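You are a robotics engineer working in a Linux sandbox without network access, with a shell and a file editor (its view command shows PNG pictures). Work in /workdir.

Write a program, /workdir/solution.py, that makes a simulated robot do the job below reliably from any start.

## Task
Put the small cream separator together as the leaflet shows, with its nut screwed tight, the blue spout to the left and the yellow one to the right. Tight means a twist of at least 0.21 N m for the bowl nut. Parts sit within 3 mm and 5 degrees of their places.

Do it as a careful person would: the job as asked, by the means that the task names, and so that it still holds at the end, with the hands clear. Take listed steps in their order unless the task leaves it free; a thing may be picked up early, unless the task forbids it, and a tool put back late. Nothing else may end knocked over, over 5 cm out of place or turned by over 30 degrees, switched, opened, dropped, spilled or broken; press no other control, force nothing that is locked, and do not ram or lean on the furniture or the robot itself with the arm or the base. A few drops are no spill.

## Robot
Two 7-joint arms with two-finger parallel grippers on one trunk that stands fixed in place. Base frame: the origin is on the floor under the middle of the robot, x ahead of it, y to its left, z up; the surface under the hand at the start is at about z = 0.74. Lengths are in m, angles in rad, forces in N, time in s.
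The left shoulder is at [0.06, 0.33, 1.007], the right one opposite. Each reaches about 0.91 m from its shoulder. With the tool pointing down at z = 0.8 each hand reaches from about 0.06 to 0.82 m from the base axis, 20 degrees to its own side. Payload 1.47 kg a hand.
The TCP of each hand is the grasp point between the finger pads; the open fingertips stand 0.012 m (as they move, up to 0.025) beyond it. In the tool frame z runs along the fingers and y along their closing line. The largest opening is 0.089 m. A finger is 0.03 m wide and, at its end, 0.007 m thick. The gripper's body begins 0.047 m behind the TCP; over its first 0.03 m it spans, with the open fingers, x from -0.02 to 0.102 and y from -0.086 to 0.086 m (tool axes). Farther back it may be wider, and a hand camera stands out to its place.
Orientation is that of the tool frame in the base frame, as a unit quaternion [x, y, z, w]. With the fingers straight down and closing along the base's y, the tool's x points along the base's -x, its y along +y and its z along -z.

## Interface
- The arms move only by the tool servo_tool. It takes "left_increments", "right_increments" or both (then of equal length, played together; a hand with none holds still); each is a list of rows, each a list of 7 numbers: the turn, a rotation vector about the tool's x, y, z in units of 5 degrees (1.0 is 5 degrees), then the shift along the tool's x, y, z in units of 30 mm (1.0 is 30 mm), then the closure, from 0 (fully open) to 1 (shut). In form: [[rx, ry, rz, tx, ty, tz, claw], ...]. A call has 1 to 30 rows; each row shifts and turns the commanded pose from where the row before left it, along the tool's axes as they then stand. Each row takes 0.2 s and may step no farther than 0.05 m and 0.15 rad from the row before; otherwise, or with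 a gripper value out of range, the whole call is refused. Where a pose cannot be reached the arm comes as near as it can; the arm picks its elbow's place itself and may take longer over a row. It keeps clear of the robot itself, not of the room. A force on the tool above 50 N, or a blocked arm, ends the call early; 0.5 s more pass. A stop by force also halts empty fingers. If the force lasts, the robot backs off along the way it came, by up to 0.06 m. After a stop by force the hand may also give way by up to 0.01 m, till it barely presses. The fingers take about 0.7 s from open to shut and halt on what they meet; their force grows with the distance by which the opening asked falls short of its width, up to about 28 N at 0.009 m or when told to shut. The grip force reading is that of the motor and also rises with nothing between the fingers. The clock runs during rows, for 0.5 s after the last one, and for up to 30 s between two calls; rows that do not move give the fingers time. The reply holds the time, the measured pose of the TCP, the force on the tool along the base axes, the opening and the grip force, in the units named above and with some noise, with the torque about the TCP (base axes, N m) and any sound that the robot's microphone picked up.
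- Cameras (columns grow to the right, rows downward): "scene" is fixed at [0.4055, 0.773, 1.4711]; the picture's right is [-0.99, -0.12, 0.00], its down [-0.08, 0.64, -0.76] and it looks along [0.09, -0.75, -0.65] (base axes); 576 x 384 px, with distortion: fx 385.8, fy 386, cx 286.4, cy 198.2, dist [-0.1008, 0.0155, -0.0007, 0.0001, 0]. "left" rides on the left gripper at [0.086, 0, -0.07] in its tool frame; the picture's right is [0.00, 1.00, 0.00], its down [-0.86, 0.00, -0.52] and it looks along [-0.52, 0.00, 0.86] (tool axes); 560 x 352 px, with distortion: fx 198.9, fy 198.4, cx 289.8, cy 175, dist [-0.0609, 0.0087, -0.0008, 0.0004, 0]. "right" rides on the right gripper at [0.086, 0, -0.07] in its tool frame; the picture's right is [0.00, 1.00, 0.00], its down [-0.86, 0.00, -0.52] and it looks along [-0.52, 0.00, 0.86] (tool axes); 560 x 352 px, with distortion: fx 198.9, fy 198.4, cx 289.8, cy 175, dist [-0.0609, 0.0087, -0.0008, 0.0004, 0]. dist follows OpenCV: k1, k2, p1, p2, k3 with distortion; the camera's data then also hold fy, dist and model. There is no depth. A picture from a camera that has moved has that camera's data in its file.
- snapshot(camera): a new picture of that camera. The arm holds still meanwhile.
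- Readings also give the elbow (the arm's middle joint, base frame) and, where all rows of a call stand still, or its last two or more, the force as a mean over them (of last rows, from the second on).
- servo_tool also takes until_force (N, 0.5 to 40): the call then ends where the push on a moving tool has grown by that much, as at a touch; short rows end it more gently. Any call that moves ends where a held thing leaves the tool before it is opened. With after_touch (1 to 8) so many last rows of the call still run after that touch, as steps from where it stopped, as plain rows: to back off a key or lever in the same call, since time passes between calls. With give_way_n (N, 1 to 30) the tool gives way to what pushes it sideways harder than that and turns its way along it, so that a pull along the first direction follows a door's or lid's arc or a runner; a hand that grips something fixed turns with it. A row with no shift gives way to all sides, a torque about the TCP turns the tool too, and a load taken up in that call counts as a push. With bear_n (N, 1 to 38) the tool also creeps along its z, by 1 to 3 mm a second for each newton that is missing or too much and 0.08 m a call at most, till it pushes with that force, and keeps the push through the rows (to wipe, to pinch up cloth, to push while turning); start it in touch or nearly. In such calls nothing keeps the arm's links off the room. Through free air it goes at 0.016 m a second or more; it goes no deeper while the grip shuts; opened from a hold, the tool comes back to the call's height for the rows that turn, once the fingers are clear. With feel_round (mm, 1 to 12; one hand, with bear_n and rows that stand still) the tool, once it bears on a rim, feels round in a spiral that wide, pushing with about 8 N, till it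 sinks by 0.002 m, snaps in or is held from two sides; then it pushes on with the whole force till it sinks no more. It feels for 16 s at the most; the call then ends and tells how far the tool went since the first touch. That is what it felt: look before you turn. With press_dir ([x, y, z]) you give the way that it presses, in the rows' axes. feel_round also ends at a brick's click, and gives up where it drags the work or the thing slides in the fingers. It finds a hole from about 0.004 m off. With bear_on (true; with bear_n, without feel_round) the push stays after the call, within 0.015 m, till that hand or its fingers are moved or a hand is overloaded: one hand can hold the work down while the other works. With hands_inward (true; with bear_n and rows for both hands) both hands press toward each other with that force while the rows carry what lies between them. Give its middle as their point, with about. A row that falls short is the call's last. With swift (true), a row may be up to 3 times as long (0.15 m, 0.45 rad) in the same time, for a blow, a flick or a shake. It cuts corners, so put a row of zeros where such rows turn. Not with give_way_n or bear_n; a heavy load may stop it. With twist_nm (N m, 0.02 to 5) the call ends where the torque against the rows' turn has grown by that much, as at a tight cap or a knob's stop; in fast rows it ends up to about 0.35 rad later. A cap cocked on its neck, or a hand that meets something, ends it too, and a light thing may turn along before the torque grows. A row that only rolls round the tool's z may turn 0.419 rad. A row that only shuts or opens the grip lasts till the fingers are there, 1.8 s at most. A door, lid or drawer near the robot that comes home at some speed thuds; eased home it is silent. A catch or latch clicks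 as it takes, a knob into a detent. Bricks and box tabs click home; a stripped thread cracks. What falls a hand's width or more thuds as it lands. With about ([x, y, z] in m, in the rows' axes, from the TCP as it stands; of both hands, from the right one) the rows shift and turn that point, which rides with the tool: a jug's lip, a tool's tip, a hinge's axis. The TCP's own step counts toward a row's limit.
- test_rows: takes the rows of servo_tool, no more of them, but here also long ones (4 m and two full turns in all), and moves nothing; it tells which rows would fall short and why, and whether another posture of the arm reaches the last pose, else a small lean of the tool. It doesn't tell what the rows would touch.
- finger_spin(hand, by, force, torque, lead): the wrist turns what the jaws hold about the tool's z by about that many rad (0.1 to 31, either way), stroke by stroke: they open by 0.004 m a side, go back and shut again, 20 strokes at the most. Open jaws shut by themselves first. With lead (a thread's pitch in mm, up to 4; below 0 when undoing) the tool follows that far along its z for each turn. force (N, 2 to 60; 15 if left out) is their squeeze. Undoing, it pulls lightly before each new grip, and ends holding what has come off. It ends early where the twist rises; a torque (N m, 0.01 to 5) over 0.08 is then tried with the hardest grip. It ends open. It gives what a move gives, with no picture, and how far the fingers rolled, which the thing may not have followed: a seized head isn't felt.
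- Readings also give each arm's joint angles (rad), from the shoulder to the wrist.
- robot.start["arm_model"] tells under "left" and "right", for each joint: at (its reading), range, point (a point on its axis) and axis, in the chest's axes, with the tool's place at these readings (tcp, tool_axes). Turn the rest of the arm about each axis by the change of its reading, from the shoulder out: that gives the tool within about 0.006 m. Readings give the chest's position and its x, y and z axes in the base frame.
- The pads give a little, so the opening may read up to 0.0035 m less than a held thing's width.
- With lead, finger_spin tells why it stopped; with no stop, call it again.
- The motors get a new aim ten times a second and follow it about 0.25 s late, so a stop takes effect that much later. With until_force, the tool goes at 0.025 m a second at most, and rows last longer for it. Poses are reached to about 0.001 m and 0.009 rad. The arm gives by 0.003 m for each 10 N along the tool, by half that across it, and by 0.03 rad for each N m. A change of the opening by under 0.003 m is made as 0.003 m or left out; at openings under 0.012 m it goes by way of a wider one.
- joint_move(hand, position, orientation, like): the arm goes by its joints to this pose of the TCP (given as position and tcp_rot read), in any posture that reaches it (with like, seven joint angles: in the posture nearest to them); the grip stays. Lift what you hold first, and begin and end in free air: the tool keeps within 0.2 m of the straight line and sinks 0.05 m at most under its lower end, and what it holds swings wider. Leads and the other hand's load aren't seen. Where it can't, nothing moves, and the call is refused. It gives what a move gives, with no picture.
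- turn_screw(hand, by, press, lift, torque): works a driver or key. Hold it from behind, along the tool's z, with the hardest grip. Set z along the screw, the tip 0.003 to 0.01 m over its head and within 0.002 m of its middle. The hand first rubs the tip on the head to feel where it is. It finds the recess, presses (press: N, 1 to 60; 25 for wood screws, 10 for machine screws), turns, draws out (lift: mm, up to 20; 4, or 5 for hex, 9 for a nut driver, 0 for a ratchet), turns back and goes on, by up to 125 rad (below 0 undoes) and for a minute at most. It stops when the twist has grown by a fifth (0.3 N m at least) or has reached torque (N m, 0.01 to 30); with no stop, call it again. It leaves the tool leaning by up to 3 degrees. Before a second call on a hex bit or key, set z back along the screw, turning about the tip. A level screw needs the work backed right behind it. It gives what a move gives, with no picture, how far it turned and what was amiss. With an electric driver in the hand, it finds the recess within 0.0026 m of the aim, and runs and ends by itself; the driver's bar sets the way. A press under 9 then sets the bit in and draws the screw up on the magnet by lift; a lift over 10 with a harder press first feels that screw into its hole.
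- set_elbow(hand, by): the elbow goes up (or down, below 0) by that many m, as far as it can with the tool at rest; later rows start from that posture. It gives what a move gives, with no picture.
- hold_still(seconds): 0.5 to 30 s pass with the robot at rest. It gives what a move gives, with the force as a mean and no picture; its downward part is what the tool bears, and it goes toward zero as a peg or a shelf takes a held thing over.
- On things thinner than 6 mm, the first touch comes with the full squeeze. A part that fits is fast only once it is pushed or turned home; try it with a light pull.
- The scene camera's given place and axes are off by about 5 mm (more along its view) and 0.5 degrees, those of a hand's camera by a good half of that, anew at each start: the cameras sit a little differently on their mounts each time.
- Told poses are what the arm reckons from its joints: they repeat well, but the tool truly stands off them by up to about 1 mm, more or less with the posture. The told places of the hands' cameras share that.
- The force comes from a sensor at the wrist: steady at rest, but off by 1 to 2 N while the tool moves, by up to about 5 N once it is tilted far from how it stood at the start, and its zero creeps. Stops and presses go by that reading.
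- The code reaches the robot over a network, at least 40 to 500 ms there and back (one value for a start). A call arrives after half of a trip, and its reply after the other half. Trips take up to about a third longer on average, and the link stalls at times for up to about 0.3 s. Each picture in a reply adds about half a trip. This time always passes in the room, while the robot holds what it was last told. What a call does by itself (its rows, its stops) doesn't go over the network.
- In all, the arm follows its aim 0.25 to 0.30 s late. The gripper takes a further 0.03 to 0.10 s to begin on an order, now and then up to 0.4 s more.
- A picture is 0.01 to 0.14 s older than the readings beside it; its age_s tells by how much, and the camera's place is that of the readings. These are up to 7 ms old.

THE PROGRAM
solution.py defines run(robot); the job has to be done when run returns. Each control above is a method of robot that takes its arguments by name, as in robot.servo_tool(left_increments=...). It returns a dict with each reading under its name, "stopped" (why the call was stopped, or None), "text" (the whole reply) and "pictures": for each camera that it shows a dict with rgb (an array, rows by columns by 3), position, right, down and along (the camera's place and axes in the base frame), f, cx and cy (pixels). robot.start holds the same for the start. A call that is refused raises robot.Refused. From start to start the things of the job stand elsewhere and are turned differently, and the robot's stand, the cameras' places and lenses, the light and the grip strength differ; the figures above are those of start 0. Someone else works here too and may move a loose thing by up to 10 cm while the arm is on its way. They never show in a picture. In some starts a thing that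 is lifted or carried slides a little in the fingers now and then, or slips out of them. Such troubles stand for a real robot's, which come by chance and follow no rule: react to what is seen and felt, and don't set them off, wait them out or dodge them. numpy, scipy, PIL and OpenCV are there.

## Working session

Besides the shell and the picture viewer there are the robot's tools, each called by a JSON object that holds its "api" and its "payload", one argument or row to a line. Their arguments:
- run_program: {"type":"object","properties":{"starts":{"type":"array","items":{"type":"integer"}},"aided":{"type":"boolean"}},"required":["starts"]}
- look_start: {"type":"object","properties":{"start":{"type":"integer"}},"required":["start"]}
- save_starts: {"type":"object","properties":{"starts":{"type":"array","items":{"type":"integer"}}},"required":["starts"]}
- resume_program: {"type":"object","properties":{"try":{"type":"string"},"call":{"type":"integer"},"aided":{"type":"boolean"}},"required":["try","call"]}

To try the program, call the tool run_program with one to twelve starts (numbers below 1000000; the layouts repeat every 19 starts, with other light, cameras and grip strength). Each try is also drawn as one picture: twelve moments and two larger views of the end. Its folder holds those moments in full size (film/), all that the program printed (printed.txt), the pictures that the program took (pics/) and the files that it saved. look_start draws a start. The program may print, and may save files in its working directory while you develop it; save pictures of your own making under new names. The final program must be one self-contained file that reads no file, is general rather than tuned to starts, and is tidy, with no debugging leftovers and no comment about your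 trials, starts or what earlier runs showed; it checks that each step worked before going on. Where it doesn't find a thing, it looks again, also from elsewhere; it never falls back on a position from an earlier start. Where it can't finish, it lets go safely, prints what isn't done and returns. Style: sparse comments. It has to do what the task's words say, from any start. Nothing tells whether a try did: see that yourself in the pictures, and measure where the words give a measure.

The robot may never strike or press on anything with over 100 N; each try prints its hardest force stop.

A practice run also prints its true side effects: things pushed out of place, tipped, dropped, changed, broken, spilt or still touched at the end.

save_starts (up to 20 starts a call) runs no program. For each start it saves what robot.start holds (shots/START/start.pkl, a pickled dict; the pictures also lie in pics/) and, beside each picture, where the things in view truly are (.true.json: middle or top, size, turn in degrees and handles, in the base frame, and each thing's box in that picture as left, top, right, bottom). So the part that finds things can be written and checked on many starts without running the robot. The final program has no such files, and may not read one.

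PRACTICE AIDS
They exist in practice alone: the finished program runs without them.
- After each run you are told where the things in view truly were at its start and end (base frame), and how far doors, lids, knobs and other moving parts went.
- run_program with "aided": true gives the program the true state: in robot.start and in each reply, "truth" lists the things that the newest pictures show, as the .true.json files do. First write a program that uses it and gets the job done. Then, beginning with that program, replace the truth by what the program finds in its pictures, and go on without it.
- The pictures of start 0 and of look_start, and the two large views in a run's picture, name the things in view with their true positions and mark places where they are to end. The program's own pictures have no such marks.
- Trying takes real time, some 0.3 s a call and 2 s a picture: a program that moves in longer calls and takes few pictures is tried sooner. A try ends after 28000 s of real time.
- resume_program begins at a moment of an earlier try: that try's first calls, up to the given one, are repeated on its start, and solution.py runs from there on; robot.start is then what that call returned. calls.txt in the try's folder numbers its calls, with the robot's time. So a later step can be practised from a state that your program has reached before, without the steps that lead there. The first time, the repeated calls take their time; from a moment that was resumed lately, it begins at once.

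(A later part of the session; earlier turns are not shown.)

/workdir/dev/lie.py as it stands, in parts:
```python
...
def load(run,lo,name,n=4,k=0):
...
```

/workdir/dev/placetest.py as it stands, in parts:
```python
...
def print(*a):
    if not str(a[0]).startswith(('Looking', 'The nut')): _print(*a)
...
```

```bash
cd /workdir; sed -n 290,560p src/e.py; cat src/z.py; cat dev/mkresume.py dev/joints.py dev/ed.py
```

```text
            bare = [view.visible(points, []) & (likeness(view.sample(view.project(points), view.tone), *COLOURS['wood']) > 0.2)
                    for view in self.views]
            bare += [norm((points - gone.foot)[:, :2]) < gone.shape.radius + 0.015 for gone in self.taken]
            if np.any(bare, 0).mean() > 0.9:
                yield spot

    def grip(self, arm, grasp, thing, place, axes):
        """Move the open fingers in round the part and shut them."""
        before = arm.opening
        met = arm.lower(place + 0.5 * MM * axes[:, 2], axes, gently=4 * MM) and norm(arm.place - place) > 3.5 * MM
        note('down', (arm.place - place) * 1e3)  # DEV
        depth = arm.place @ axes[:, 2]
        if not met:
            arm.set_opening(0)
            note('closed', arm.opening, grasp.width, 'd', (arm.place - place) * 1e3, 'F', arm.reply[arm.side + '_force'])  # DEV
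        if met or abs(arm.opening - grasp.width) > 2.5 * MM:
            arm.set_opening(before)
            raise Trouble(f'the fingers {"met something over" if met else "missed"} the {thing.name}')
        arm.grasp, arm.held = grasp, thing.seen_from(arm.place + (depth - arm.place @ axes[:, 2]) * axes[:, 2], arm.axes)
        arm.held.foot[1] = thing.seen_from(place, axes).foot[1]
        keep('held', arm.held, arm)  # DEV

    def pick(self, thing, plan):
        """Take the part and lift it."""
        arm, grasp = plan.arm, plan.grasp
        self.use(arm)
        place, axes = grasp.pose(thing, plan.yaw, plan.tilt)
        tips = (place + fingertip(grasp.width) * axes[:, 2])[2] - TABLE
        hover = (self.top + 0.02 if thing.stacked else max(0.075, thing.span[1] + 0.02)) - tips
        arm.claw = 1 - grasp.opening(thing) / FULL_OPENING
        away = axes[:, 2] if thing.lying else UP - axes[2, 1] * axes[:, 1]
        hover_by = hover * away / away[2]
        beside_stack = not thing.stacked and norm((place - self.centre)[:2]) < 0.17
        self.failed.append((arm, (place, axes)))
        if arm.travel(place + hover_by, axes, self.level, feeling=beside_stack):
            raise Trouble(f'the hand met something on its way to the {thing.name}')
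        seen = thing if thing.stacked else self.confirm(thing, arm.look())
        if seen is None:
            raise Trouble(f'the {thing.name} has been moved')
        truth_note(arm, seen)  # DEV
        place, axes = grasp.pose(seen, plan.yaw + wrap(seen.bearing - thing.bearing), plan.tilt)
        arm.move(arm.within_reach(place + hover_by, axes))
        self.grip(arm, grasp, seen, place, axes)
        self.failed.pop()
        self.loose.remove(thing)
        self.taken += [thing] if thing.span[0] < 0.005 else []
        self.handled = True
        place, axes = arm.aim
        arm.move((place + 0.012 * UP, axes), (place + max(hover, 0.075 - thing.span[0]) * UP, axes), step=0.012)

    def put_down(self, arm, goal):
        """Stand the held part on the table."""
        (place, axes), slanting = arm.holding(goal), arm.grasp.lying
        self.failed.append((arm, (place, axes)))
        arm.travel(place + 0.07 * UP, axes, place[2] + self.top + 0.012 + 0.02 * slanting)
        arm.lower(place - 4 * MM * UP, axes, gently=0.012)
        self.failed.pop()
        self.loose.append(raised(replace(arm.load, axes=goal.axes), goal.height))
        arm.let_go()
        if slanting:
            arm.move((arm.aim[0] - 0.03 * axes[:, 2], axes), step=0.008)
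        arm.rise(0.07)

    def set_aside(self, arm):
        """Stand the held part on some free place."""
        self.use(arm)
        goal = self.planner(arm.load).resting_place(arm, self.free_spots(arm.held))
        if goal is None:
            raise LookupError(f'there is no room to put the {arm.held.name} down')
        note('rest', goal.foot * 1e3, np.degrees(goal.lean), np.degrees(goal.leans_towards), 'tool', arm.holding(goal)[1][:, 2] * 100)  # DEV
        self.put_down(arm, goal)

    def stand_up(self, thing):
        """Take a part that lies on its side and set it down so nearly upright that it settles on its foot."""
        plan = self.plan(thing, thing)
        note('PLAN lying', plan.arm.side, 'cost', plan.cost, 'tilt', np.degrees(plan.tilt), 'yaw', np.degrees(plan.yaw), 'towards', np.degrees(thing.leans_towards))  # DEV
        self.pick(thing, plan)
        self.set_aside(plan.arm)
        self.survey()

    def turn_over(self, thing):
        """Pass the part from hand to hand, the two facing each other, and stand it on its other end."""
        plan = self.plan(thing, thing)
        giver, taker = sorted(self.arms, key=lambda arm: arm is not plan.arm)
        model = standing(thing.name, 0, 0, inverted=not thing.inverted)
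        meeting = np.array([np.clip(self.centre[0] - 0.03, 0.42, 0.56), 0, self.level + 0.11])
        self.pick(thing, plan)
        try:
            giver.face_inward(meeting)
            giver.move((giver.aim[0] + meeting - giver.load.points(thing.shape.height / 2 * UP), giver.aim[1]))
            taker.face_inward(meeting)
            options = []
            for grasp, yaw in product(grasps(model), Planner.YAWS):
                pose = grasp.pose(model, yaw, 0)
                taker.held = model.seen_from(*pose)
                place, axes = taker.holding(giver.load)
                if not grasp.ahead and pose[0][0] < 0.02 and norm(np.cross(place - giver.place, axes[:, 2])) > 0.045:
                    options.append((axes[0, 0], grasp, taker.held))
            _, grasp, taker.held = max(options, key=lambda option: option[0])
            taker.claw = 1 - grasp.opening(model) / FULL_OPENING
            for distance in 0.08, 0.02:
                place, axes = taker.holding(giver.load)
                taker.move((place - distance * axes[:, 2], axes), step=0.015)
                self.inspect(giver, taker.look())
            place, axes = taker.holding(giver.load)
            taker.move((place - 0.015 * axes[:, 2], axes))
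            self.grip(taker, grasp, giver.load, place, axes)
            giver.let_go()
        finally:
            giver.face_down(meeting)
            taker.face_down(meeting)
        self.set_aside(taker)

    def seat(self, arm, goal, step):
        """Bring the held part over the stack, line it up by sight, lower it to its seat and let go."""
        support = next(thing for thing in self.stack[::-1] if thing.shape.radius > 0.045)
        goal = replace(goal, foot=np.r_[(goal.foot + support.foot)[:2] / 2, goal.foot[2]])
        place, axes = arm.holding(raised(goal, self.top + 0.02))
        arm.travel(place, axes, place[2])
        for attempt in range(4):
            view = arm.look()
            self.inspect(arm, view)
            offset = self.stack_offset([view], [arm.load])
            target = goal.moved(np.r_[offset, 0, 0, 0])
            place, axes = arm.holding(target)
            over = place + (self.top + 0.012 - step.seat) * UP
            entry = place + (step.rim - step.hole - step.seat + 0.006) * UP
            end, home = place[2] - 3 * MM, place[2] + min((2 + attempt) * MM, 0.7 * (step.rim - step.seat))
            if step.name == 'disc':
                # The fingertips stand out below a disc, so it is let go as soon as they would meet the one beneath.
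                end = place[2] + max(0, fingertip(arm.opening) - arm.held.foot[2]) + 0.028 * abs(arm.held.axes[1, 2])
                home = max(end + 2 * MM, entry[2] - 8 * MM)
            elif step.name == 'float':
                # There is no room to open the fingers inside the chamber's neck.
                end = TABLE + step.rim + fingertip(arm.opening) + MM
                home = end + 3 * MM
            arm.move((over, axes))
            touched = over[2] - entry[2] > 0.008 and arm.lower(entry, axes, gently=0)
            if not touched:
                arm.centre(arm.held.points(step.hole * UP), target.foot)
                touched = arm.lower(np.r_[arm.aim[0][:2], max(end, LOWEST_OVER_SPINDLE)], axes, gently=9 * MM)
            note('seat', step.name, attempt, 'offset', offset * 1e3, 'touched', touched, 'gap', (arm.place - place) * 1e3, 'F', arm.reply[arm.side + '_force'])  # DEV
            truth_note(arm, arm.load)  # DEV
            if arm.place[2] > home and attempt and step.name in ('carrier', 'hood', 'nut'):
                arm.move(arm.aim, bear_n=8, feel_round=2.5, press_dir=[*map(float, -arm.axes[2])])
                note('felt', 'gap', (arm.place - place) * 1e3, arm.reply['stopped'])  # DEV
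            if arm.place[2] < home:
                arm.let_go()
                return
            arm.move((np.r_[arm.aim[0][:2], over[2]], arm.aim[1]), step=0.01)
        raise Trouble(f'the {step.name} does not go home')

    def check_on_stack(self, arm, goal):
        """Back away from the part just let go and see where it is."""
        place, axes = arm.aim
        clear = TABLE + max(self.top, goal.span[1]) + 0.045
        arm.move((np.r_[place[:2], max(clear, place[2] + 0.03)], axes), step=0.015)
        seen = self.find_on_stack(goal, arm.look_twice())
        if seen is None:
            raise Trouble(f'the {goal.name} is not on the separator')
        self.loose.append(seen)
        return seen

    def tighten(self, nut):
        """Run the nut down its thread till the twist is reached."""
        arm, grasp = self.handiest, GRASPS['nut'][0]
        self.use(arm)
        for _ in range(3):
            self.loose.remove(nut)
            nut = standing('nut', *self.centre[:2], nut.height)
            place, axes = grasp.pose(nut, arm.azimuth(nut.foot), 0)
            arm.claw = 1 - (grasp.width + 0.012) / FULL_OPENING
            arm.travel(place + 0.03 * UP, axes, self.level)
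            target = self.centre + self.stack_offset([arm.look()], [nut])
            arm.lower(np.r_[target[:2], place[2]], axes)
            arm.centre(grasp.contact(), target)
            arm.set_opening(0)
            if nut.height > NUT_TIGHT + 0.006:
                arm.move((arm.aim[0], turn(-1.0 * UP) @ arm.aim[1]), bear_n=5)
            for _ in range(4):
                arm.read(self.robot.finger_spin(hand=arm.side, by=14, force=20, torque=NUT_TWIST + 0.04, lead=NUT_PITCH))
                arm.aim, arm.claw, stopped = arm.pose, 1 - arm.opening / FULL_OPENING, arm.reply['stopped']
                nut = raised(nut, max(NUT_TIGHT, nut.height - arm.reply['fingers rolled'] / (2 * np.pi) * NUT_PITCH * MM))
                place = np.r_[target[:2], grasp.pose(nut, 0, 0)[0][2]]
                note('spin', stopped, arm.reply.get('fingers rolled'), arm.reply.get('strokes'), nut.height * 1e3, (arm.place - place) * 1e3)  # DEV
                arm.move(*arm.route(place, axes))
                arm.centre(grasp.contact(), target)
                if stopped:
                    break
            twist = arm.wring(NUT_TWIST + 0.09)
            note('twist', twist)  # DEV
            nut = self.check_on_stack(arm, raised(nut, self.todo[0].seat))
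            if twist > NUT_TWIST + 0.02 and nut.height < NUT_TIGHT + 0.004:
                print(f'The nut is tight: it held {twist:.2f} N m.')
                return nut
        raise Trouble('the nut does not tighten')

    def fit_part(self, step):
        goal = self.goal(step)
        for _ in range(6):
            known = [thing for thing in self.loose if thing.name == step.name]
            if not known:
                raise Trouble(f'the {step.name} is nowhere to be seen')
            thing = min(known, key=lambda thing: norm(thing.foot - goal.foot))
            if thing.stacked and sits(thing, goal):
                if step.name == 'nut':
                    thing, goal = self.tighten(thing), raised(goal, NUT_TIGHT)
                self.loose.remove(thing)
                self.stack.append(replace(goal, foot=np.r_[thing.foot[:2], goal.foot[2]]))
                self.handled, self.failed = False, []
                return
            if thing.inverted or thing.lying:
                (self.stand_up if thing.lying else self.turn_over)(thing)
                continue
            plan = self.plan(thing, goal)
            note('PLAN', step.name, plan.arm.side, 'cost', plan.cost, 'tilt', np.degrees(plan.tilt), 'yaw', np.degrees(plan.yaw), 'aside', plan.grasp.aside, plan.goal.foot, 'clock', plan.arm.reply['clock'])  # DEV
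            if thing.stacked: note('TROUBLE reseat', step.name)  # DEV
            self.pick(thing, plan)
            if plan.goal.stacked:
                self.seat(plan.arm, plan.goal, step)
                self.check_on_stack(plan.arm, plan.goal)
            else:
                self.put_down(plan.arm, plan.goal)
        raise Trouble(f'the {step.name} does not stay in its place')

    def empty_hands(self):
        for arm in self.arms:
            if arm.grasp:
                self.set_aside(arm)

    def run(self):
        self.find_separator()
        self.calibrate()
        self.survey(fresh=False)
        troubles, unsure = Counter(), False
        while self.todo:
            try:
                if unsure:
                    self.empty_hands()
                    self.survey()
                    note('STOCK', len(self.loose), 'of', len(self.todo), [(t['name'], t['centre'], t['tilt']) for t in TRUTH[0] if t.get('tilt')])  # DEV
                unsure = False
                self.fit_part(self.todo[0])
            except Trouble as trouble:
                note('TROUBLE', trouble, [arm.reply['stopped'] for arm in self.arms])  # DEV
                unsure = True
                troubles[str(trouble), len(self.stack)] += 1
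                if max(troubles.values()) > 4 or troubles.total() > 20:
                    raise
                print(f'Looking again because {trouble}.')


def run(robot):
    job = Job(robot)
    try:
        job.run()
    except Exception as trouble:
        if not isinstance(trouble, Trouble): note(traceback.format_exc())  # DEV
        print(f'Stopped because {trouble}. Not done: {", ".join(step.name for step in job.todo)}.')
    for finish in job.empty_hands, *(arm.park for arm in job.arms):
        try:
            finish()
        except (Trouble, LookupError, robot.Refused) as trouble:
            print(f'While clearing the hands: {trouble}.')


# ---- practice wrapper
import pickle, traceback, time
NAMES={'disc carrier':'carrier','cone disc':'disc','necked disc':'necked disc','bowl hood':'hood','bowl nut':'nut','milk spout':'blue spout','cream spout':'yellow spout','float chamber':'chamber','milk float':'float','milk tank':'tank'}
LOG=[]; NOTES=[]; TRUTH=[[]]
def fmt(x):
    if isinstance(x,(float,np.floating)): return f'{x:.3f}' if abs(x)<1 else f'{x:.1f}'
    if isinstance(x,np.ndarray) and x.ndim==1: return '['+' '.join((f"{v:.4f}" if 0.735<x[-1]<1.0 and 0.25<x[0]<0.9 and len(x)==3 and abs(x[1])<.6 and (abs(x[-1]-.74)<1e-4 or abs(x[-1]-.7675)<1e-4) else f"{v:.1f}") for v in x)+']'
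    if isinstance(x,(list,tuple)): return '('+' '.join(fmt(v) for v in x)+')'
    return str(x)
def note(*a):
    NOTES.append(f'{len(LOG)} '+' '.join(fmt(x) for x in a))
def truth_note(arm,thing):
    c=thing.points(np.array([0.026 if 'spout' in thing.name else 0,0,thing.shape.height/2]))
    l=[t for t in TRUTH[0] if NAMES.get(t['name'])==thing.name]
    if l:
        t=min(l,key=lambda t:norm(np.array(t['centre'])-c)); note('      truth-est',(np.array(t['centre'])-c)*1e3,'tilt',t.get('tilt'),'yaw',t.get('yaw'))
KEPT=[]
def keep(tag,x,arm):
    if isinstance(x,Thing): KEPT.append((len(LOG),tag,arm.side,(x.name,x.foot.copy(),x.axes.copy()),vars(arm.grasp) if arm.grasp else None))
class Logged:
    def __init__(s,r): s.r=r; s.start=r.start; s.Refused=r.Refused
    def __getattr__(s,n):
        def call(**k):
            out=getattr(s.r,n)(**k); LOG.append((n,k,out))
            if out.get('truth'): TRUTH[0]=out['truth']
            st=out.get('stopped')
            if st and 'changed by as much' not in st and n!='finger_spin': note('STOPPED',st)
            if 'out of reach' in out.get('text','') or 'sound' in out.get('text',''): note('TEXT',[l[:200] for l in out['text'].split('\n') if 'out of reach' in l or 'sound' in l])
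            return out
        return call
real_run=run
def run(robot):
    t0=time.time()
    try: real_run(Logged(robot))
    except Exception: note(traceback.format_exc()); print(traceback.format_exc()[-600:])
    finally:
        note('END real',time.time()-t0,'cpu',time.process_time())
        open('notes.txt','w').write('\n'.join(NOTES)+'\n')
        pickle.dump(KEPT,open('kept.pkl','wb'))
        pickle.dump((dict(robot.start),LOG),open('log.pkl','wb'))
        print('troubles',[n.split(' (')[0].replace('TROUBLE ','') for n in NOTES if 'TROUBLE' in n and 'dropped' not in n][:8])
"""python dev/mkresume.py RUN NDONE : dev solution.py that goes on from a moment of RUN with NDONE steps done"""
import sys,glob,subprocess,pickle,numpy as np
run,n=sys.argv[1],int(sys.argv[2]); d=glob.glob('/workdir/runs/'+run)[0]
st=pickle.load(open(d+'/log.pkl','rb'))[0]
M={};C=[];P=[]
for l in open(d+'/notes.txt'):
    if ' calibrated ' in l:
        M[l.split()[2]]=(np.array(l.split('[')[2].split(']')[0].split(),float)*1e-3).tolist()
        C.append(np.array(l.split('[')[1].split(']')[0].split(),float))
    if ' sight ' in l and 'disc' in l and '0.7675' in l and float(l.split()[-1])>0.3:
        p=[float(x) for x in l.split('[')[1].split()[:2]]
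        if all(np.hypot(p[0]-q[0],p[1]-q[1])>0.02 for q in P): P.append(p)
c=np.mean(C,0)
subprocess.run('/workdir/build.sh')
extra=sys.argv[3] if len(sys.argv)>3 else ''
open('/workdir/solution.py','a').write(f'''
def _setup(self):
    self.stack=[standing('separator',{c[0]},{c[1]})]
    for step in LEAFLET[:{n}]: self.stack.append(raised(self.goal(step),NUT_TIGHT) if step.name=='nut' else self.goal(step))
    for arm in self.arms: arm.mount[:]={M!r}[arm.side]
    self.pegs=[np.array(p) for p in {P!r}]
    self.handled=True
    for arm in self.arms: arm.parked=abs(arm.place[1])>0.44 and arm.place[2]>1.05 and arm.place[0]<0.35
    self.survey()
    {extra}
Job.find_separator=_setup; Job.calibrate=lambda self: None
_survey=Job.survey
Job.survey=lambda self,fresh=True: _survey(self) if fresh else None
_run=run
def run(robot):
    robot.start.setdefault('arm_model',{ {k:dict(point=np.array(v['point']).tolist()) for k,v in st['arm_model'].items() if k in('left','right')} !r})
    robot.start.setdefault('chest position',{list(map(float,st['chest position']))!r})
    _run(robot)
''')
import sys,pickle,glob,numpy as np
np.set_printoptions(precision=2,suppress=True,linewidth=200)
st,L=pickle.load(open(glob.glob('/workdir/runs/'+sys.argv[1])[0]+'/log.pkl','rb')); h=sys.argv[2]
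if 'arm_model' in st and 'range' in st['arm_model'][h]: print(np.array(st['arm_model'][h]['range']).T)
for i,(n,k,r) in enumerate(L,1):
    if int(sys.argv[3])<=i<=int(sys.argv[4]) and (h+'_increments' in k or k.get('hand')==h):
        print(i,n[:5],np.array(r[h+'_position']),np.array(r[h+'_joint angles']),'elbow',np.array(r[h+'_elbow']))
def sub(f,a,b):
    f='/workdir/src/'+f+'.py'; s=open(f).read(); assert s.count(a)==1,(f,s.count(a),a); open(f,'w').write(s.replace(a,b))
def between(f,a,b,new):
    f='/workdir/src/'+f+'.py'; s=open(f).read(); assert s.count(a)==1,(f,s.count(a),a); i=s.index(a); j=s.index(b,i+1) if b else len(s); open(f,'w').write(s[:i]+new+s[j:])
```

```bash
cd /workdir; ls runs | tail -15; python dev/joints.py '035*' right 1 200 | cut -c1-150 | head -90; cat runs/035*/printed.txt | tail
```

```text
033_start74
033_start75
033_start76
033_start77
033_start78
033_start79
033_start80
033_start81
033_start82
033_start83
033_start84
033_start85
034_start1
034_start2
035_start75
[[-3.05 -2.02 -3.05 -0.05 -3.05 -1.66 -3.05]
 [ 3.05  2.06  3.05  3.16  3.05  3.11  3.05]]
10 servo [ 0.5  -0.37  1.01] [-0.03 -0.44 -0.07  2.53  0.04  0.56 -0.13] elbow [-0.02 -0.33  1.29]
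13 servo [ 0.5  -0.11  1.01] [-0.03 -0.26  0.54  2.33 -0.18  0.61  0.65] elbow [ 0.03 -0.3   1.3 ]
16 servo [0.42 0.12 0.95] [ 0.76  0.81  0.54  0.98 -0.64  1.86 -0.56] elbow [ 0.22 -0.14  1.18]
17 servo [0.42 0.12 0.85] [ 0.72  0.87  0.52  1.18 -0.65  1.62 -0.47] elbow [ 0.23 -0.14  1.16]
20 servo [0.42 0.12 0.85] [ 0.72  0.87  0.52  1.18 -0.65  1.62 -0.47] elbow [ 0.23 -0.14  1.16]
21 servo [0.43 0.09 0.79] [ 0.61  0.87  0.54  1.39 -0.7   1.45 -0.41] elbow [ 0.25 -0.16  1.16]
22 servo [0.43 0.09 0.79] [ 0.61  0.86  0.55  1.4  -0.7   1.44 -0.41] elbow [ 0.25 -0.16  1.16]
23 servo [0.43 0.09 0.86] [ 0.61  0.76  0.57  1.35 -0.65  1.57 -0.47] elbow [ 0.24 -0.17  1.19]
24 servo [0.43 0.09 0.98] [ 0.66  0.68  0.57  1.12 -0.61  1.84 -0.58] elbow [ 0.22 -0.17  1.21]
25 servo [0.36 0.07 0.85] [ 0.41  0.12  0.5   2.42  2.92  0.34 -3.06] elbow [ 0.12 -0.27  1.29]
26 servo [0.36 0.07 0.78] [ 1.11  0.32 -0.21  2.44  2.9   0.61 -2.96] elbow [ 0.13 -0.21  1.27]
27 servo [0.36 0.07 0.78] [ 1.12  0.33 -0.2   2.44  2.9   0.6  -2.96] elbow [ 0.13 -0.21  1.27]
28 servo [0.35 0.05 0.8 ] [ 1.12  0.21 -0.21  2.52  2.9   0.57 -2.97] elbow [ 0.12 -0.23  1.28]
29 servo [0.35 0.05 0.87] [ 1.12  0.01 -0.2   2.51  2.84  0.34 -2.93] elbow [ 0.09 -0.29  1.3 ]
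30 servo [0.35 0.05 1.01] [ 1.32 -0.28 -0.26  2.38  2.34 -0.09 -2.38] elbow [ 0.07 -0.36  1.3 ]
31 servo [ 0.5  -0.37  1.01] [ 1.56 -0.45 -1.28  2.    2.43 -0.87 -2.58] elbow [ 0.11 -0.45  1.28]
34 servo [ 0.5  -0.11  1.01] [ 2.85 -0.41 -1.92  1.75  2.26 -1.06 -1.92] elbow [ 0.2  -0.32  1.27]
37 servo [ 0.5  -0.11  1.06] [ 2.85 -0.41 -1.88  1.59  2.3  -1.19 -2.02] elbow [ 0.2  -0.32  1.27]
38 servo [ 0.26 -0.48  1.08] [ 1.03 -0.81 -0.88  2.06  2.55 -1.65 -2.86] elbow [-0.   -0.51  1.23]
90 servo [ 0.48 -0.09  0.98] [ 3.06 -1.01 -1.68  1.24  2.13 -1.65 -2.49] elbow [ 0.32 -0.3   1.16]
91 servo [ 0.48 -0.09  0.99] [ 3.06 -0.97 -1.7   1.23  2.17 -1.65 -2.51] elbow [ 0.31 -0.3   1.17]
92 servo [ 0.48 -0.09  1.  ] [ 3.05 -0.94 -1.71  1.22  2.2  -1.65 -2.53] elbow [ 0.3  -0.3   1.17]
93 servo [ 0.5  -0.37  1.01] [ 1.72 -0.71 -1.24  2.03  2.13 -1.07 -2.35] elbow [ 0.14 -0.5   1.24]
96 servo [ 0.5  -0.11  1.01] [ 2.78 -0.51 -1.77  1.76  2.13 -1.14 -1.83] elbow [ 0.22 -0.33  1.26]
99 servo [ 0.5  -0.11  1.06] [ 2.79 -0.51 -1.73  1.6   2.18 -1.27 -1.94] elbow [ 0.22 -0.33  1.26]
100 servo [ 0.26 -0.48  1.08] [ 1.03 -0.8  -0.87  2.06  2.55 -1.66 -2.86] elbow [-0.   -0.51  1.23]
109 servo [ 0.47 -0.1   1.02] [ 3.06 -0.86 -1.81  1.19  2.31 -1.65 -2.57] elbow [ 0.29 -0.3   1.19]
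110 servo [ 0.5  -0.37  1.01] [ 1.63 -0.55 -1.28  2.01  2.3  -0.94 -2.48] elbow [ 0.12 -0.47  1.27]
113 servo [ 0.5  -0.11  1.01] [ 2.83 -0.43 -1.88  1.75  2.23 -1.07 -1.9 ] elbow [ 0.21 -0.32  1.27]
116 servo [ 0.5  -0.11  1.06] [ 2.82 -0.46 -1.81  1.59  2.25 -1.22 -1.99] elbow [ 0.21 -0.33  1.27]
117 servo [ 0.26 -0.48  1.08] [ 1.03 -0.81 -0.87  2.06  2.55 -1.65 -2.86] elbow [-0.   -0.51  1.23]
126 servo [ 0.47 -0.1   1.02] [ 3.05 -0.87 -1.79  1.2   2.29 -1.65 -2.57] elbow [ 0.29 -0.3   1.19]
127 servo [ 0.5  -0.37  1.01] [ 1.62 -0.56 -1.26  2.02  2.29 -0.94 -2.47] elbow [ 0.12 -0.47  1.26]
130 servo [ 0.5  -0.11  1.01] [ 2.83 -0.44 -1.87  1.75  2.22 -1.08 -1.89] elbow [ 0.21 -0.32  1.27]
133 servo [ 0.5  -0.11  1.06] [ 2.83 -0.44 -1.83  1.59  2.27 -1.22 -2.  ] elbow [ 0.21 -0.32  1.27]
134 servo [ 0.26 -0.48  1.08] [ 1.03 -0.8  -0.87  2.06  2.56 -1.65 -2.86] elbow [-0.   -0.51  1.23]
143 servo [ 0.47 -0.1   1.02] [ 3.07 -0.87 -1.8   1.18  2.3  -1.66 -2.57] elbow [ 0.29 -0.3   1.19]
144 servo [ 0.47 -0.1   1.03] [ 3.05 -0.85 -1.78  1.18  2.31 -1.66 -2.58] elbow [ 0.29 -0.3   1.19]
Looking again because the right arm did not get there: out of reach.
Looking again because the right arm did not get there: out of reach.
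Looking again because the right arm did not get there: out of reach.
Looking again because the right arm did not get there: out of reach.
Stopped because the right arm did not get there: out of reach. Not done: nut, blue spout, yellow spout, chamber, float, tank.
While clearing the hands: the right arm did not get there: out of reach.
troubles ['90 the right arm did not get there: out of reach', '91 the right arm did not get there: out of reach', '109 the right arm did not get there: out of reach', '126 the right arm did not get there: out of reach', '143 the right arm did not get there: out of reach']
```

```bash
cd /workdir; ls runs/035_start75; head -3 runs/035_start75/calls.txt; sed -n '255,275p' runs/035_start75/calls.txt | cut -c1-150; wc -l runs/035_start75/calls.txt; python dev/joints.py '034_start2' left 1 2000 | cut -c1-150 | awk '{print}' | grep -E '\[[^]]*\] \[ ?-?[0-9.]+ +-?[0-9.]+ +-?[0-9.]+ +-?[0-9.]+ +-?[12]\.' | head -20
```

```text
calls.txt
film
film.png
kept.pkl
log.pkl
notes.txt
pics
printed.txt
solution.py
1 1.5 s servo_tool
2 8.2 s servo_tool
3 9.7 s servo_tool
255 531.6 s servo_tool
256 536.9 s servo_tool
257 538.6 s servo_tool
258 540.9 s servo_tool
259 545.3 s servo_tool
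260 550.8 s servo_tool
261 556.7 s servo_tool
262 557.8 s servo_tool
263 559.3 s servo_tool
264 560.8 s servo_tool
265 562.2 s servo_tool
266 566.5 s servo_tool
267 567.7 s hold_still
268 567.8 s snapshot
269 571.2 s servo_tool
270 572.3 s hold_still
271 572.5 s snapshot
272 574.5 s servo_tool
273 578.0 s servo_tool
274 581.3 s servo_tool
275 582.4 s hold_still
379 runs/035_start75/calls.txt
229 servo [0.82 0.42 0.84] [ 0.04  1.15 -0.67  0.92  1.29  1.2   1.54] elbow [0.34 0.35 1.09]
232 servo [0.82 0.42 0.83] [ 0.04  1.15 -0.67  0.92  1.29  1.2   1.53] elbow [0.34 0.35 1.09]
233 servo [0.82 0.42 0.79] [ 0.02  1.22 -0.63  0.9   1.31  1.14  1.49] elbow [0.35 0.35 1.07]
234 servo [0.82 0.42 0.79] [ 0.02  1.22 -0.63  0.91  1.31  1.14  1.49] elbow [0.35 0.35 1.07]
235 servo [0.82 0.42 0.86] [ 0.04  1.13 -0.7   0.9   1.29  1.24  1.56] elbow [0.34 0.35 1.1 ]
236 servo [0.81 0.42 0.99] [-0.05  1.04 -0.7   0.66  1.19  1.44  1.76] elbow [0.33 0.38 1.12]
260 servo [0.4  0.01 0.98] [ 2.65  1.13 -1.88  2.48  1.15  0.71 -0.12] elbow [-0.14  0.16  1.15]
261 servo [0.4  0.01 1.01] [ 2.65  1.14 -1.94  2.45  1.1   0.76 -0.11] elbow [-0.14  0.17  1.15]
278 servo [0.39 0.03 0.99] [ 2.66  1.2  -1.94  2.51  1.15  0.81 -0.14] elbow [-0.15  0.16  1.13]
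279 servo [0.39 0.03 1.01] [ 2.66  1.2  -1.99  2.49  1.11  0.85 -0.13] elbow [-0.15  0.16  1.13]
296 servo [ 0.46 -0.14  0.83] [ 2.11  1.15 -1.18  2.01  1.41  0.31 -0.12] elbow [-0.04  0.07  1.11]
299 servo [ 0.46 -0.14  0.83] [ 2.11  1.15 -1.18  2.01  1.41  0.31 -0.12] elbow [-0.04  0.07  1.11]
300 servo [ 0.5  -0.16  0.78] [ 1.89  1.27 -1.06  1.79  1.5   0.28 -0.19] elbow [0.01 0.04 1.07]
301 servo [ 0.5  -0.16  0.78] [ 1.89  1.27 -1.06  1.79  1.5   0.28 -0.19] elbow [0.01 0.04 1.07]
302 servo [ 0.5  -0.16  0.85] [ 1.97  1.17 -1.22  1.86  1.34  0.39 -0.12] elbow [-0.    0.06  1.1 ]
303 servo [ 0.5  -0.15  0.97] [ 2.06  1.06 -1.47  1.85  1.1   0.6  -0.01] elbow [-0.02  0.08  1.15]
304 servo [0.48 0.14 0.85] [ 1.27  0.77 -1.31  2.05  1.23  1.59  0.52] elbow [0.17 0.14 1.21]
305 servo [0.48 0.14 0.77] [ 1.18  0.9  -1.17  2.05  1.36  1.53  0.43] elbow [0.2  0.12 1.17]
306 servo [0.48 0.14 0.77] [ 1.18  0.9  -1.17  2.05  1.36  1.53  0.43] elbow [0.2  0.12 1.17]
307 servo [0.49 0.15 0.8 ] [ 1.17  0.87 -1.21  2.03  1.29  1.55  0.45] elbow [0.2  0.13 1.18]
```

```bash
cd /workdir; cat dev/parks.py; python dev/joints.py '034_start2' left 1 2000 | cut -c1-150 | sed -n '60,130p'
```

```text
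import sys,pickle,glob,numpy as np
np.set_printoptions(precision=2,suppress=True,linewidth=200)
for pat in sys.argv[1:]:
  for d in sorted(glob.glob('/workdir/runs/'+pat)):
    st,L=pickle.load(open(d+'/log.pkl','rb'))
    for h,s in(('left',1),('right',-1)):
        J=np.array([r[h+'_joint angles'] for n,k,r in L if (h+'_increments' in k or k.get('hand')==h) and np.linalg.norm(np.array(r[h+'_position'])-[0.26,s*0.48,1.08])<0.02])
        if len(J): print(d[-11:],h,len(J),'first',J[0],'min',J.min(0),'max',J.max(0))
204 servo [0.53 0.28 0.84] [ 1.02  0.32 -0.78  2.19 -0.3   0.78 -1.26] elbow [0.16 0.24 1.27]
207 servo [0.53 0.28 0.84] [ 1.02  0.32 -0.78  2.19 -0.31  0.78 -1.25] elbow [0.16 0.24 1.27]
208 servo [0.53 0.28 0.77] [ 0.95  0.5  -0.7   2.21 -0.2   0.6  -1.28] elbow [0.19 0.21 1.24]
209 servo [0.53 0.28 0.77] [ 0.95  0.5  -0.71  2.21 -0.2   0.6  -1.28] elbow [0.19 0.21 1.24]
210 servo [0.53 0.28 0.84] [ 1.02  0.3  -0.78  2.19 -0.31  0.79 -1.26] elbow [0.16 0.24 1.27]
211 servo [0.53 0.28 1.  ] [ 1.07  0.01 -0.77  1.97 -0.45  1.25 -1.28] elbow [0.11 0.31 1.3 ]
212 servo [0.53 0.28 1.01] [ 1.07  0.01 -0.76  1.96 -0.45  1.26 -1.29] elbow [0.11 0.31 1.3 ]
213 servo [0.6  0.52 1.01] [ 0.62  0.07 -1.02  2.05  0.41  0.64 -0.67] elbow [0.12 0.34 1.3 ]
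216 servo [0.6  0.26 1.01] [ 0.81 -0.09 -0.66  2.19 -0.24  0.55  0.32] elbow [0.09 0.34 1.3 ]
219 servo [0.6  0.26 1.06] [ 0.8  -0.14 -0.62  2.08 -0.25  0.71  0.32] elbow [0.08 0.35 1.3 ]
220 servo [0.26 0.48 1.08] [ 0.42 -1.05 -0.56  2.32 -0.49  1.77  0.02] elbow [-0.14  0.45  1.19]
229 servo [0.82 0.42 0.84] [ 0.04  1.15 -0.67  0.92  1.29  1.2   1.54] elbow [0.34 0.35 1.09]
232 servo [0.82 0.42 0.83] [ 0.04  1.15 -0.67  0.92  1.29  1.2   1.53] elbow [0.34 0.35 1.09]
233 servo [0.82 0.42 0.79] [ 0.02  1.22 -0.63  0.9   1.31  1.14  1.49] elbow [0.35 0.35 1.07]
234 servo [0.82 0.42 0.79] [ 0.02  1.22 -0.63  0.91  1.31  1.14  1.49] elbow [0.35 0.35 1.07]
235 servo [0.82 0.42 0.86] [ 0.04  1.13 -0.7   0.9   1.29  1.24  1.56] elbow [0.34 0.35 1.1 ]
236 servo [0.81 0.42 0.99] [-0.05  1.04 -0.7   0.66  1.19  1.44  1.76] elbow [0.33 0.38 1.12]
237 servo [ 0.53 -0.06  0.99] [ 2.09  0.66 -1.41  2.09 -0.01  0.35  0.95] elbow [0.01 0.14 1.23]
238 servo [ 0.48 -0.14  0.85] [ 2.    1.08 -1.13  2.21  0.1  -0.36  1.08] elbow [-0.01  0.07  1.12]
239 servo [ 0.48 -0.14  0.79] [ 1.94  1.26 -1.03  2.15  0.19 -0.43  1.13] elbow [-0.    0.05  1.07]
240 servo [ 0.48 -0.14  0.79] [ 1.94  1.26 -1.03  2.15  0.19 -0.44  1.13] elbow [-0.    0.05  1.07]
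241 servo [ 0.45 -0.13  0.8 ] [ 2.05  1.19 -1.06  2.26  0.21 -0.42  1.11] elbow [-0.03  0.06  1.09]
242 servo [ 0.45 -0.13  0.87] [ 2.12  1.01 -1.17  2.32  0.15 -0.34  1.  ] elbow [-0.03  0.08  1.15]
243 servo [ 0.45 -0.13  1.01] [ 2.35  0.75 -1.49  2.3   0.08 -0.1   0.81] elbow [-0.04  0.15  1.22]
244 servo [0.6  0.52 1.01] [ 2.2  -0.03 -2.57  2.07  0.28  0.6  -0.57] elbow [0.11 0.36 1.3 ]
247 servo [0.6  0.26 1.01] [ 2.39  0.12 -2.26  2.2   0.04  0.53  0.12] elbow [0.09 0.3  1.3 ]
250 servo [0.6  0.26 1.06] [ 2.37  0.19 -2.27  2.09  0.13  0.69  0.05] elbow [0.07 0.29 1.3 ]
251 servo [0.26 0.48 1.08] [ 1.99  0.84 -2.84  2.35  0.22  1.6  -0.94] elbow [-0.    0.16  1.24]
260 servo [0.4  0.01 0.98] [ 2.65  1.13 -1.88  2.48  1.15  0.71 -0.12] elbow [-0.14  0.16  1.15]
261 servo [0.4  0.01 1.01] [ 2.65  1.14 -1.94  2.45  1.1   0.76 -0.11] elbow [-0.14  0.17  1.15]
262 servo [0.6  0.52 1.01] [ 1.67 -0.07 -2.04  2.07  0.21  0.6  -0.53] elbow [0.11 0.37 1.3 ]
265 servo [0.6  0.26 1.01] [ 1.88  0.34 -1.8   2.18  0.48  0.59 -0.19] elbow [0.08 0.23 1.29]
268 servo [0.6  0.26 1.06] [ 1.95  0.39 -1.93  2.07  0.49  0.76 -0.2 ] elbow [0.07 0.22 1.28]
269 servo [0.26 0.48 1.08] [ 1.99  0.84 -2.83  2.35  0.23  1.6  -0.94] elbow [-0.    0.15  1.24]
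278 servo [0.39 0.03 0.99] [ 2.66  1.2  -1.94  2.51  1.15  0.81 -0.14] elbow [-0.15  0.16  1.13]
279 servo [0.39 0.03 1.01] [ 2.66  1.2  -1.99  2.49  1.11  0.85 -0.13] elbow [-0.15  0.16  1.13]
280 servo [0.6  0.52 1.01] [ 1.58 -0.09 -1.94  2.06  0.16  0.59 -0.49] elbow [0.11 0.37 1.3 ]
283 servo [0.6  0.26 1.01] [ 1.83  0.42 -1.78  2.17  0.6   0.64 -0.27] elbow [0.08 0.21 1.28]
286 servo [0.6  0.26 1.06] [ 1.89  0.45 -1.9   2.06  0.57  0.8  -0.26] elbow [0.07 0.21 1.28]
287 servo [0.26 0.48 1.08] [ 2.    0.83 -2.85  2.35  0.22  1.6  -0.93] elbow [-0.    0.16  1.24]
296 servo [ 0.46 -0.14  0.83] [ 2.11  1.15 -1.18  2.01  1.41  0.31 -0.12] elbow [-0.04  0.07  1.11]
299 servo [ 0.46 -0.14  0.83] [ 2.11  1.15 -1.18  2.01  1.41  0.31 -0.12] elbow [-0.04  0.07  1.11]
300 servo [ 0.5  -0.16  0.78] [ 1.89  1.27 -1.06  1.79  1.5   0.28 -0.19] elbow [0.01 0.04 1.07]
301 servo [ 0.5  -0.16  0.78] [ 1.89  1.27 -1.06  1.79  1.5   0.28 -0.19] elbow [0.01 0.04 1.07]
302 servo [ 0.5  -0.16  0.85] [ 1.97  1.17 -1.22  1.86  1.34  0.39 -0.12] elbow [-0.    0.06  1.1 ]
303 servo [ 0.5  -0.15  0.97] [ 2.06  1.06 -1.47  1.85  1.1   0.6  -0.01] elbow [-0.02  0.08  1.15]
304 servo [0.48 0.14 0.85] [ 1.27  0.77 -1.31  2.05  1.23  1.59  0.52] elbow [0.17 0.14 1.21]
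305 servo [0.48 0.14 0.77] [ 1.18  0.9  -1.17  2.05  1.36  1.53  0.43] elbow [0.2  0.12 1.17]
306 servo [0.48 0.14 0.77] [ 1.18  0.9  -1.17  2.05  1.36  1.53  0.43] elbow [0.2  0.12 1.17]
307 servo [0.49 0.15 0.8 ] [ 1.17  0.87 -1.21  2.03  1.29  1.55  0.45] elbow [0.2  0.13 1.18]
308 servo [0.49 0.15 0.87] [ 1.25  0.76 -1.36  2.01  1.19  1.63  0.54] elbow [0.17 0.14 1.21]
309 servo [0.49 0.15 1.01] [ 1.37  0.59 -1.58  1.84  1.02  1.81  0.74] elbow [0.14 0.18 1.25]
310 servo [0.6  0.52 1.  ] [ 1.01  0.34 -1.51  2.02  0.8   0.78 -0.91] elbow [0.16 0.27 1.28]
313 servo [0.6  0.26 1.01] [ 1.73  0.66 -1.77  2.13  0.92  0.8  -0.48] elbow [0.08 0.15 1.24]
316 servo [0.6  0.26 1.06] [ 1.75  0.66 -1.88  2.03  0.84  0.93 -0.42] elbow [0.08 0.16 1.25]
317 servo [0.26 0.48 1.08] [ 1.92  0.86 -2.8   2.35  0.26  1.62 -0.99] elbow [0.01 0.15 1.24]
326 servo [0.71 0.32 0.84] [ 0.36  0.97 -0.87  1.35  1.31  1.46  1.02] elbow [0.32 0.28 1.15]
329 servo [0.71 0.32 0.84] [ 0.37  0.97 -0.87  1.35  1.31  1.46  1.02] elbow [0.32 0.27 1.15]
330 servo [0.71 0.32 0.81] [ 0.37  1.02 -0.87  1.36  1.36  1.43  0.98] elbow [0.32 0.27 1.13]
331 servo [0.71 0.32 0.81] [ 0.37  1.02 -0.87  1.36  1.35  1.43  0.98] elbow [0.32 0.27 1.13]
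332 servo [0.71 0.32 0.85] [ 0.38  0.94 -0.89  1.35  1.3   1.47  1.03] elbow [0.31 0.27 1.15]
333 servo [0.71 0.32 0.99] [ 0.35  0.82 -0.97  1.17  1.22  1.67  1.22] elbow [0.29 0.29 1.19]
334 servo [ 0.53 -0.12  0.99] [ 1.85  0.48 -1.07  2.12  0.45 -0.07  0.12] elbow [0.06 0.16 1.25]
335 servo [ 0.51 -0.16  0.86] [ 1.27  0.74 -0.42  2.11  0.17 -0.7   0.25] elbow [0.15 0.11 1.19]
336 servo [ 0.51 -0.16  0.79] [ 1.23  0.94 -0.37  2.02  0.2  -0.81  0.28] elbow [0.17 0.09 1.14]
337 servo [ 0.51 -0.16  0.79] [ 1.23  0.94 -0.37  2.02  0.2  -0.81  0.28] elbow [0.17 0.09 1.14]
338 servo [ 0.49 -0.14  0.8 ] [ 1.26  0.85 -0.37  2.16  0.21 -0.85  0.27] elbow [0.15 0.1  1.16]
339 servo [ 0.49 -0.14  0.87] [ 1.3   0.63 -0.41  2.24  0.21 -0.73  0.19] elbow [0.14 0.13 1.21]
340 servo [ 0.49 -0.14  1.01] [ 1.51  0.29 -0.59  2.24  0.39 -0.42 -0.09] elbow [0.1  0.21 1.27]
341 servo [0.6  0.52 1.01] [ 2.   -0.96 -1.57  1.37  2.04 -1.21 -2.85] elbow [0.21 0.53 1.18]
344 servo [0.6  0.26 1.01] [ 2.46 -0.73 -1.69  1.59  2.03 -1.15 -2.23] elbow [0.25 0.42 1.22]
```

```bash
cd /workdir; cat > solution.py <<'EOF'
import numpy as np
def run(robot):
    s=robot.start
    print(s['right_position'], s['right_joint angles'], s['right_tcp_rot'])
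    HOME=[-0.2,-0.82,-0.27,2.35,-0.2,1.59,-0.38]
    try:
        r=robot.joint_move(hand='right', position=[0.26,-0.48,1.08], orientation=[1.0,0,0,0], like=HOME)
        print(r['text'])
    except robot.Refused as e:
        print('refused',e)
EOF
```

```text
(no output)
```

{"api": "resume_program", "payload": {
  "try": "035_start75",
  "call": 273
}}

```text
start 75: the program ran to its end; ended at 583 s after 1 calls; force stops 0; side effects: none; picture: runs/036_start75/film.png
truly, at the start (base frame, m): disc carrier middle [0.473, 0.157, 0.763], turned 178.0 degrees; cone disc middle [0.615, 0.344, 0.776], turned -101.0 degrees; cone disc middle [0.599, 0.261, 0.776], turned -101.0 degrees; cone disc middle [0.583, 0.177, 0.776], turned -101.0 degrees; cone disc middle [0.698, 0.328, 0.776], turned -101.0 degrees; cone disc middle [0.682, 0.245, 0.776], turned -101.0 degrees; necked disc middle [0.666, 0.161, 0.783], turned -101.0 degrees; bowl hood middle [0.461, 0.298, 0.771], turned -64.0 degrees; milk spout middle [0.571, -0.196, 0.754], turned -75.0 degrees; cream spout middle [0.411, -0.196, 0.754], turned 2.0 degrees; float chamber middle [0.422, -0.345, 0.763], turned 4.0 degrees; milk float middle [0.427, -0.022, 0.753], turned 68.0 degrees; milk tank middle [0.732, -0.321, 0.772], turned 7.0 degrees; bowl nut middle [0.41, 0.216, 0.746], turned -3.0 degrees; small separator crank middle [0.615, 0.0, 0.771], turned to 0.0 degrees (shut 0.0, open 360.0)
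truly, at the end (base frame, m): necked disc middle [0.53, 0.0, 0.871], turned -101.0 degrees; bowl hood middle [0.351, 0.056, 0.771], turned 103.0 degrees; milk spout middle [0.571, -0.196, 0.754], turned -75.0 degrees; cream spout middle [0.411, -0.196, 0.754], turned 2.0 degrees; float chamber middle [0.422, -0.345, 0.763], turned 4.0 degrees; milk float middle [0.427, -0.022, 0.753], turned 68.0 degrees; milk tank middle [0.732, -0.321, 0.772], turned 7.0 degrees; bowl nut middle [0.408, 0.215, 0.746], turned -4.0 degrees
truly, parts that move: small separator crank turns from 0 (shut) to 360 (open) degrees: 0 at the start, 0 to 0 on the way, 0 at the end
[0.2595, -0.4806, 1.0786] [1.035, -0.813, -0.876, 2.063, 2.552, -1.653, -2.857] [1.0, 0.002, 0.001, -0.003]
clock: 583.1
left_position: [0.2603, 0.4802, 1.0811]
left_tcp_rot: [1.0, 0.001, -0.001, -0.001]
left_force: [-0.5, 0.0, 0.1]
left_ft_torque: [0.0, -0.08, 0.0]
left_grip_width: 0.0019
left_gripper_force: 0.1
left_joint angles: [-0.18, -0.826, -0.278, 2.349, -0.206, 1.599, -0.375]
left_elbow: [-0.121, 0.312, 1.243]
right_position: [0.2595, -0.48, 1.0802]
right_tcp_rot: [1.0, 0.001, 0.0, -0.001]
right_force: [0.0, 0.4, 0.1]
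right_ft_torque: [-0.06, -0.01, 0.02]
right_grip_width: 0.0023
right_gripper_force: 0.1
right_joint angles: [-0.202, -0.824, -0.269, 2.353, -0.194, 1.595, -0.393]
right_elbow: [-0.12, -0.307, 1.2432]
chest position: [-0.0001, 0.0003, 1.007]
chest axes: [[1.0, 0.0, 0.0], [0.0, 1.0, 0.0], [0.0, 0.0, 1.0]]
```

```bash
cd /workdir; cat > dev/jr.py <<'EOF'
import sys,pickle,glob,numpy as np
np.set_printoptions(precision=2,suppress=True,linewidth=200)
for pat in sys.argv[1:]:
  for d in sorted(glob.glob('/workdir/runs/'+pat)):
    try: st,L=pickle.load(open(d+'/log.pkl','rb'))
    except Exception: continue
    J=np.array([r[h+'_joint angles'] for n,k,r in L for h in ('left','right') if (h+'_increments' in k or k.get('hand')==h)])
    if len(J): print(d[-11:],'min',J.min(0),'max',J.max(0))
    del st,L
EOF
timeout 500 python dev/jr.py '033*' '034*' '02[4-9]*'
```

```text
033_start74 min [-2.86 -1.16 -0.41  0.67 -0.71  0.49 -2.46] max [1.1  1.37 2.52 2.61 1.08 2.07 2.11]
033_start75 min [-0.64 -1.87 -1.52  1.05 -1.71  0.53 -2.46] max [2.62 0.81 1.01 2.76 0.36 2.63 2.06]
033_start76 min [-2.63 -0.86 -0.37  0.73 -0.95  0.48 -2.75] max [1.05 1.14 2.66 2.75 1.09 1.81 2.56]
033_start77 min [-2.38 -0.98 -0.51  1.18 -1.09  0.43 -2.52] max [1.08 1.41 2.54 2.83 0.55 2.12 2.47]
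033_start78 min [-2.44 -0.81 -0.33  0.68 -1.96  0.5  -2.77] max [0.67 1.72 2.73 2.54 0.33 2.56 2.22]
033_start79 min [-0.79 -0.89 -0.39  0.71 -0.64  0.03 -2.44] max [1.01 0.97 0.88 2.49 1.91 1.73 2.4 ]
033_start80 min [-2.04 -1.25 -0.82  1.12 -0.4   0.45 -2.41] max [1.52 0.91 2.08 2.68 1.32 1.76 2.12]
033_start81 min [-2.52 -1.31 -0.29  0.68 -0.67  0.53 -2.77] max [0.91 0.87 2.23 2.63 1.25 1.81 2.14]
033_start82 min [-2.64 -1.05 -0.56  0.71 -1.19 -0.26 -2.46] max [1.19 1.41 2.56 2.51 0.81 2.12 2.07]
033_start83 min [-2.56 -1.14 -0.62  0.95 -0.92  0.48 -2.41] max [1.2  1.4  2.65 2.94 1.18 2.12 2.17]
033_start84 min [-2.52 -0.97 -0.7   1.03 -1.04  0.47 -2.5 ] max [1.26 1.24 2.54 2.73 0.87 1.95 2.19]
033_start85 min [-2.29 -1.09 -0.48  0.9  -0.71  0.53 -2.5 ] max [1.23 0.82 1.99 2.69 1.21 1.77 2.41]
/034_start1 min [-1.64 -1.86 -2.37  0.76 -2.3  -1.28 -2.59] max [2.85 1.05 2.24 3.09 1.13 2.38 3.  ]
/034_start2 min [-0.4  -1.83 -2.85  0.66 -2.85 -1.66 -2.85] max [3.06 1.27 0.85 3.11 2.61 2.8  2.13]
/024_start1 min [-0.99 -0.89 -0.56  1.29 -0.4   0.62 -2.42] max [1.32 0.44 1.02 2.66 1.8  1.97 2.15]
/024_start2 min [-0.6  -0.91 -0.97  0.74 -0.84  0.53 -2.31] max [1.36 1.   0.95 2.66 1.84 1.94 2.13]
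025_start60 min [-0.81 -0.88 -0.48  0.74 -0.63 -0.09 -2.48] max [1.22 0.96 0.85 2.49 0.97 1.75 2.36]
026_start60 min [-0.2  -0.98 -0.59  0.83 -0.42  0.15 -2.12] max [1.02 0.77 0.42 2.35 1.48 1.71 1.57]
027_start60 min [-0.23 -0.83 -0.27  1.14 -0.38  0.52 -1.04] max [0.2  0.59 0.46 2.35 0.1  1.59 0.7 ]
/028_start1 min [-2.61 -1.02 -0.56  1.04 -1.26  0.12 -2.42] max [1.32 1.89 2.59 2.89 1.75 2.29 2.15]
/028_start3 min [-0.9  -0.87 -0.39  0.73 -0.6  -0.03 -2.46] max [1.09 0.9  1.07 2.48 1.69 1.78 2.04]
/028_start4 min [-2.63 -0.98 -0.41  1.17 -1.01  0.42 -2.46] max [1.08 1.47 2.68 2.77 1.75 2.11 2.19]
029_start10 min [-2.22 -1.75 -1.96  0.87 -1.65  0.38 -2.43] max [3.06 1.76 2.72 2.83 0.51 2.61 2.2 ]
/029_start5 min [-2.55 -0.88 -0.48  0.71 -1.8   0.52 -2.65] max [0.9  1.75 2.75 2.56 0.9  2.57 2.19]
/029_start6 min [-1.43 -1.38 -1.99  0.42 -0.93  0.52 -2.48] max [2.81 1.05 1.76 2.46 0.61 2.09 2.11]
/029_start7 min [-2.58 -0.88 -0.41  0.87 -1.71  0.55 -2.5 ] max [1.08 2.01 2.87 2.89 0.1  2.55 2.26]
/029_start8 min [-2.34 -1.08 -0.52  1.01 -0.95  0.26 -2.4 ] max [1.19 1.3  2.64 2.75 0.95 2.01 2.15]
/029_start9 min [-2.61 -1.63 -2.08  0.82 -1.31  0.5  -2.54] max [3.06 1.41 2.56 2.72 1.69 2.42 2.18]
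```

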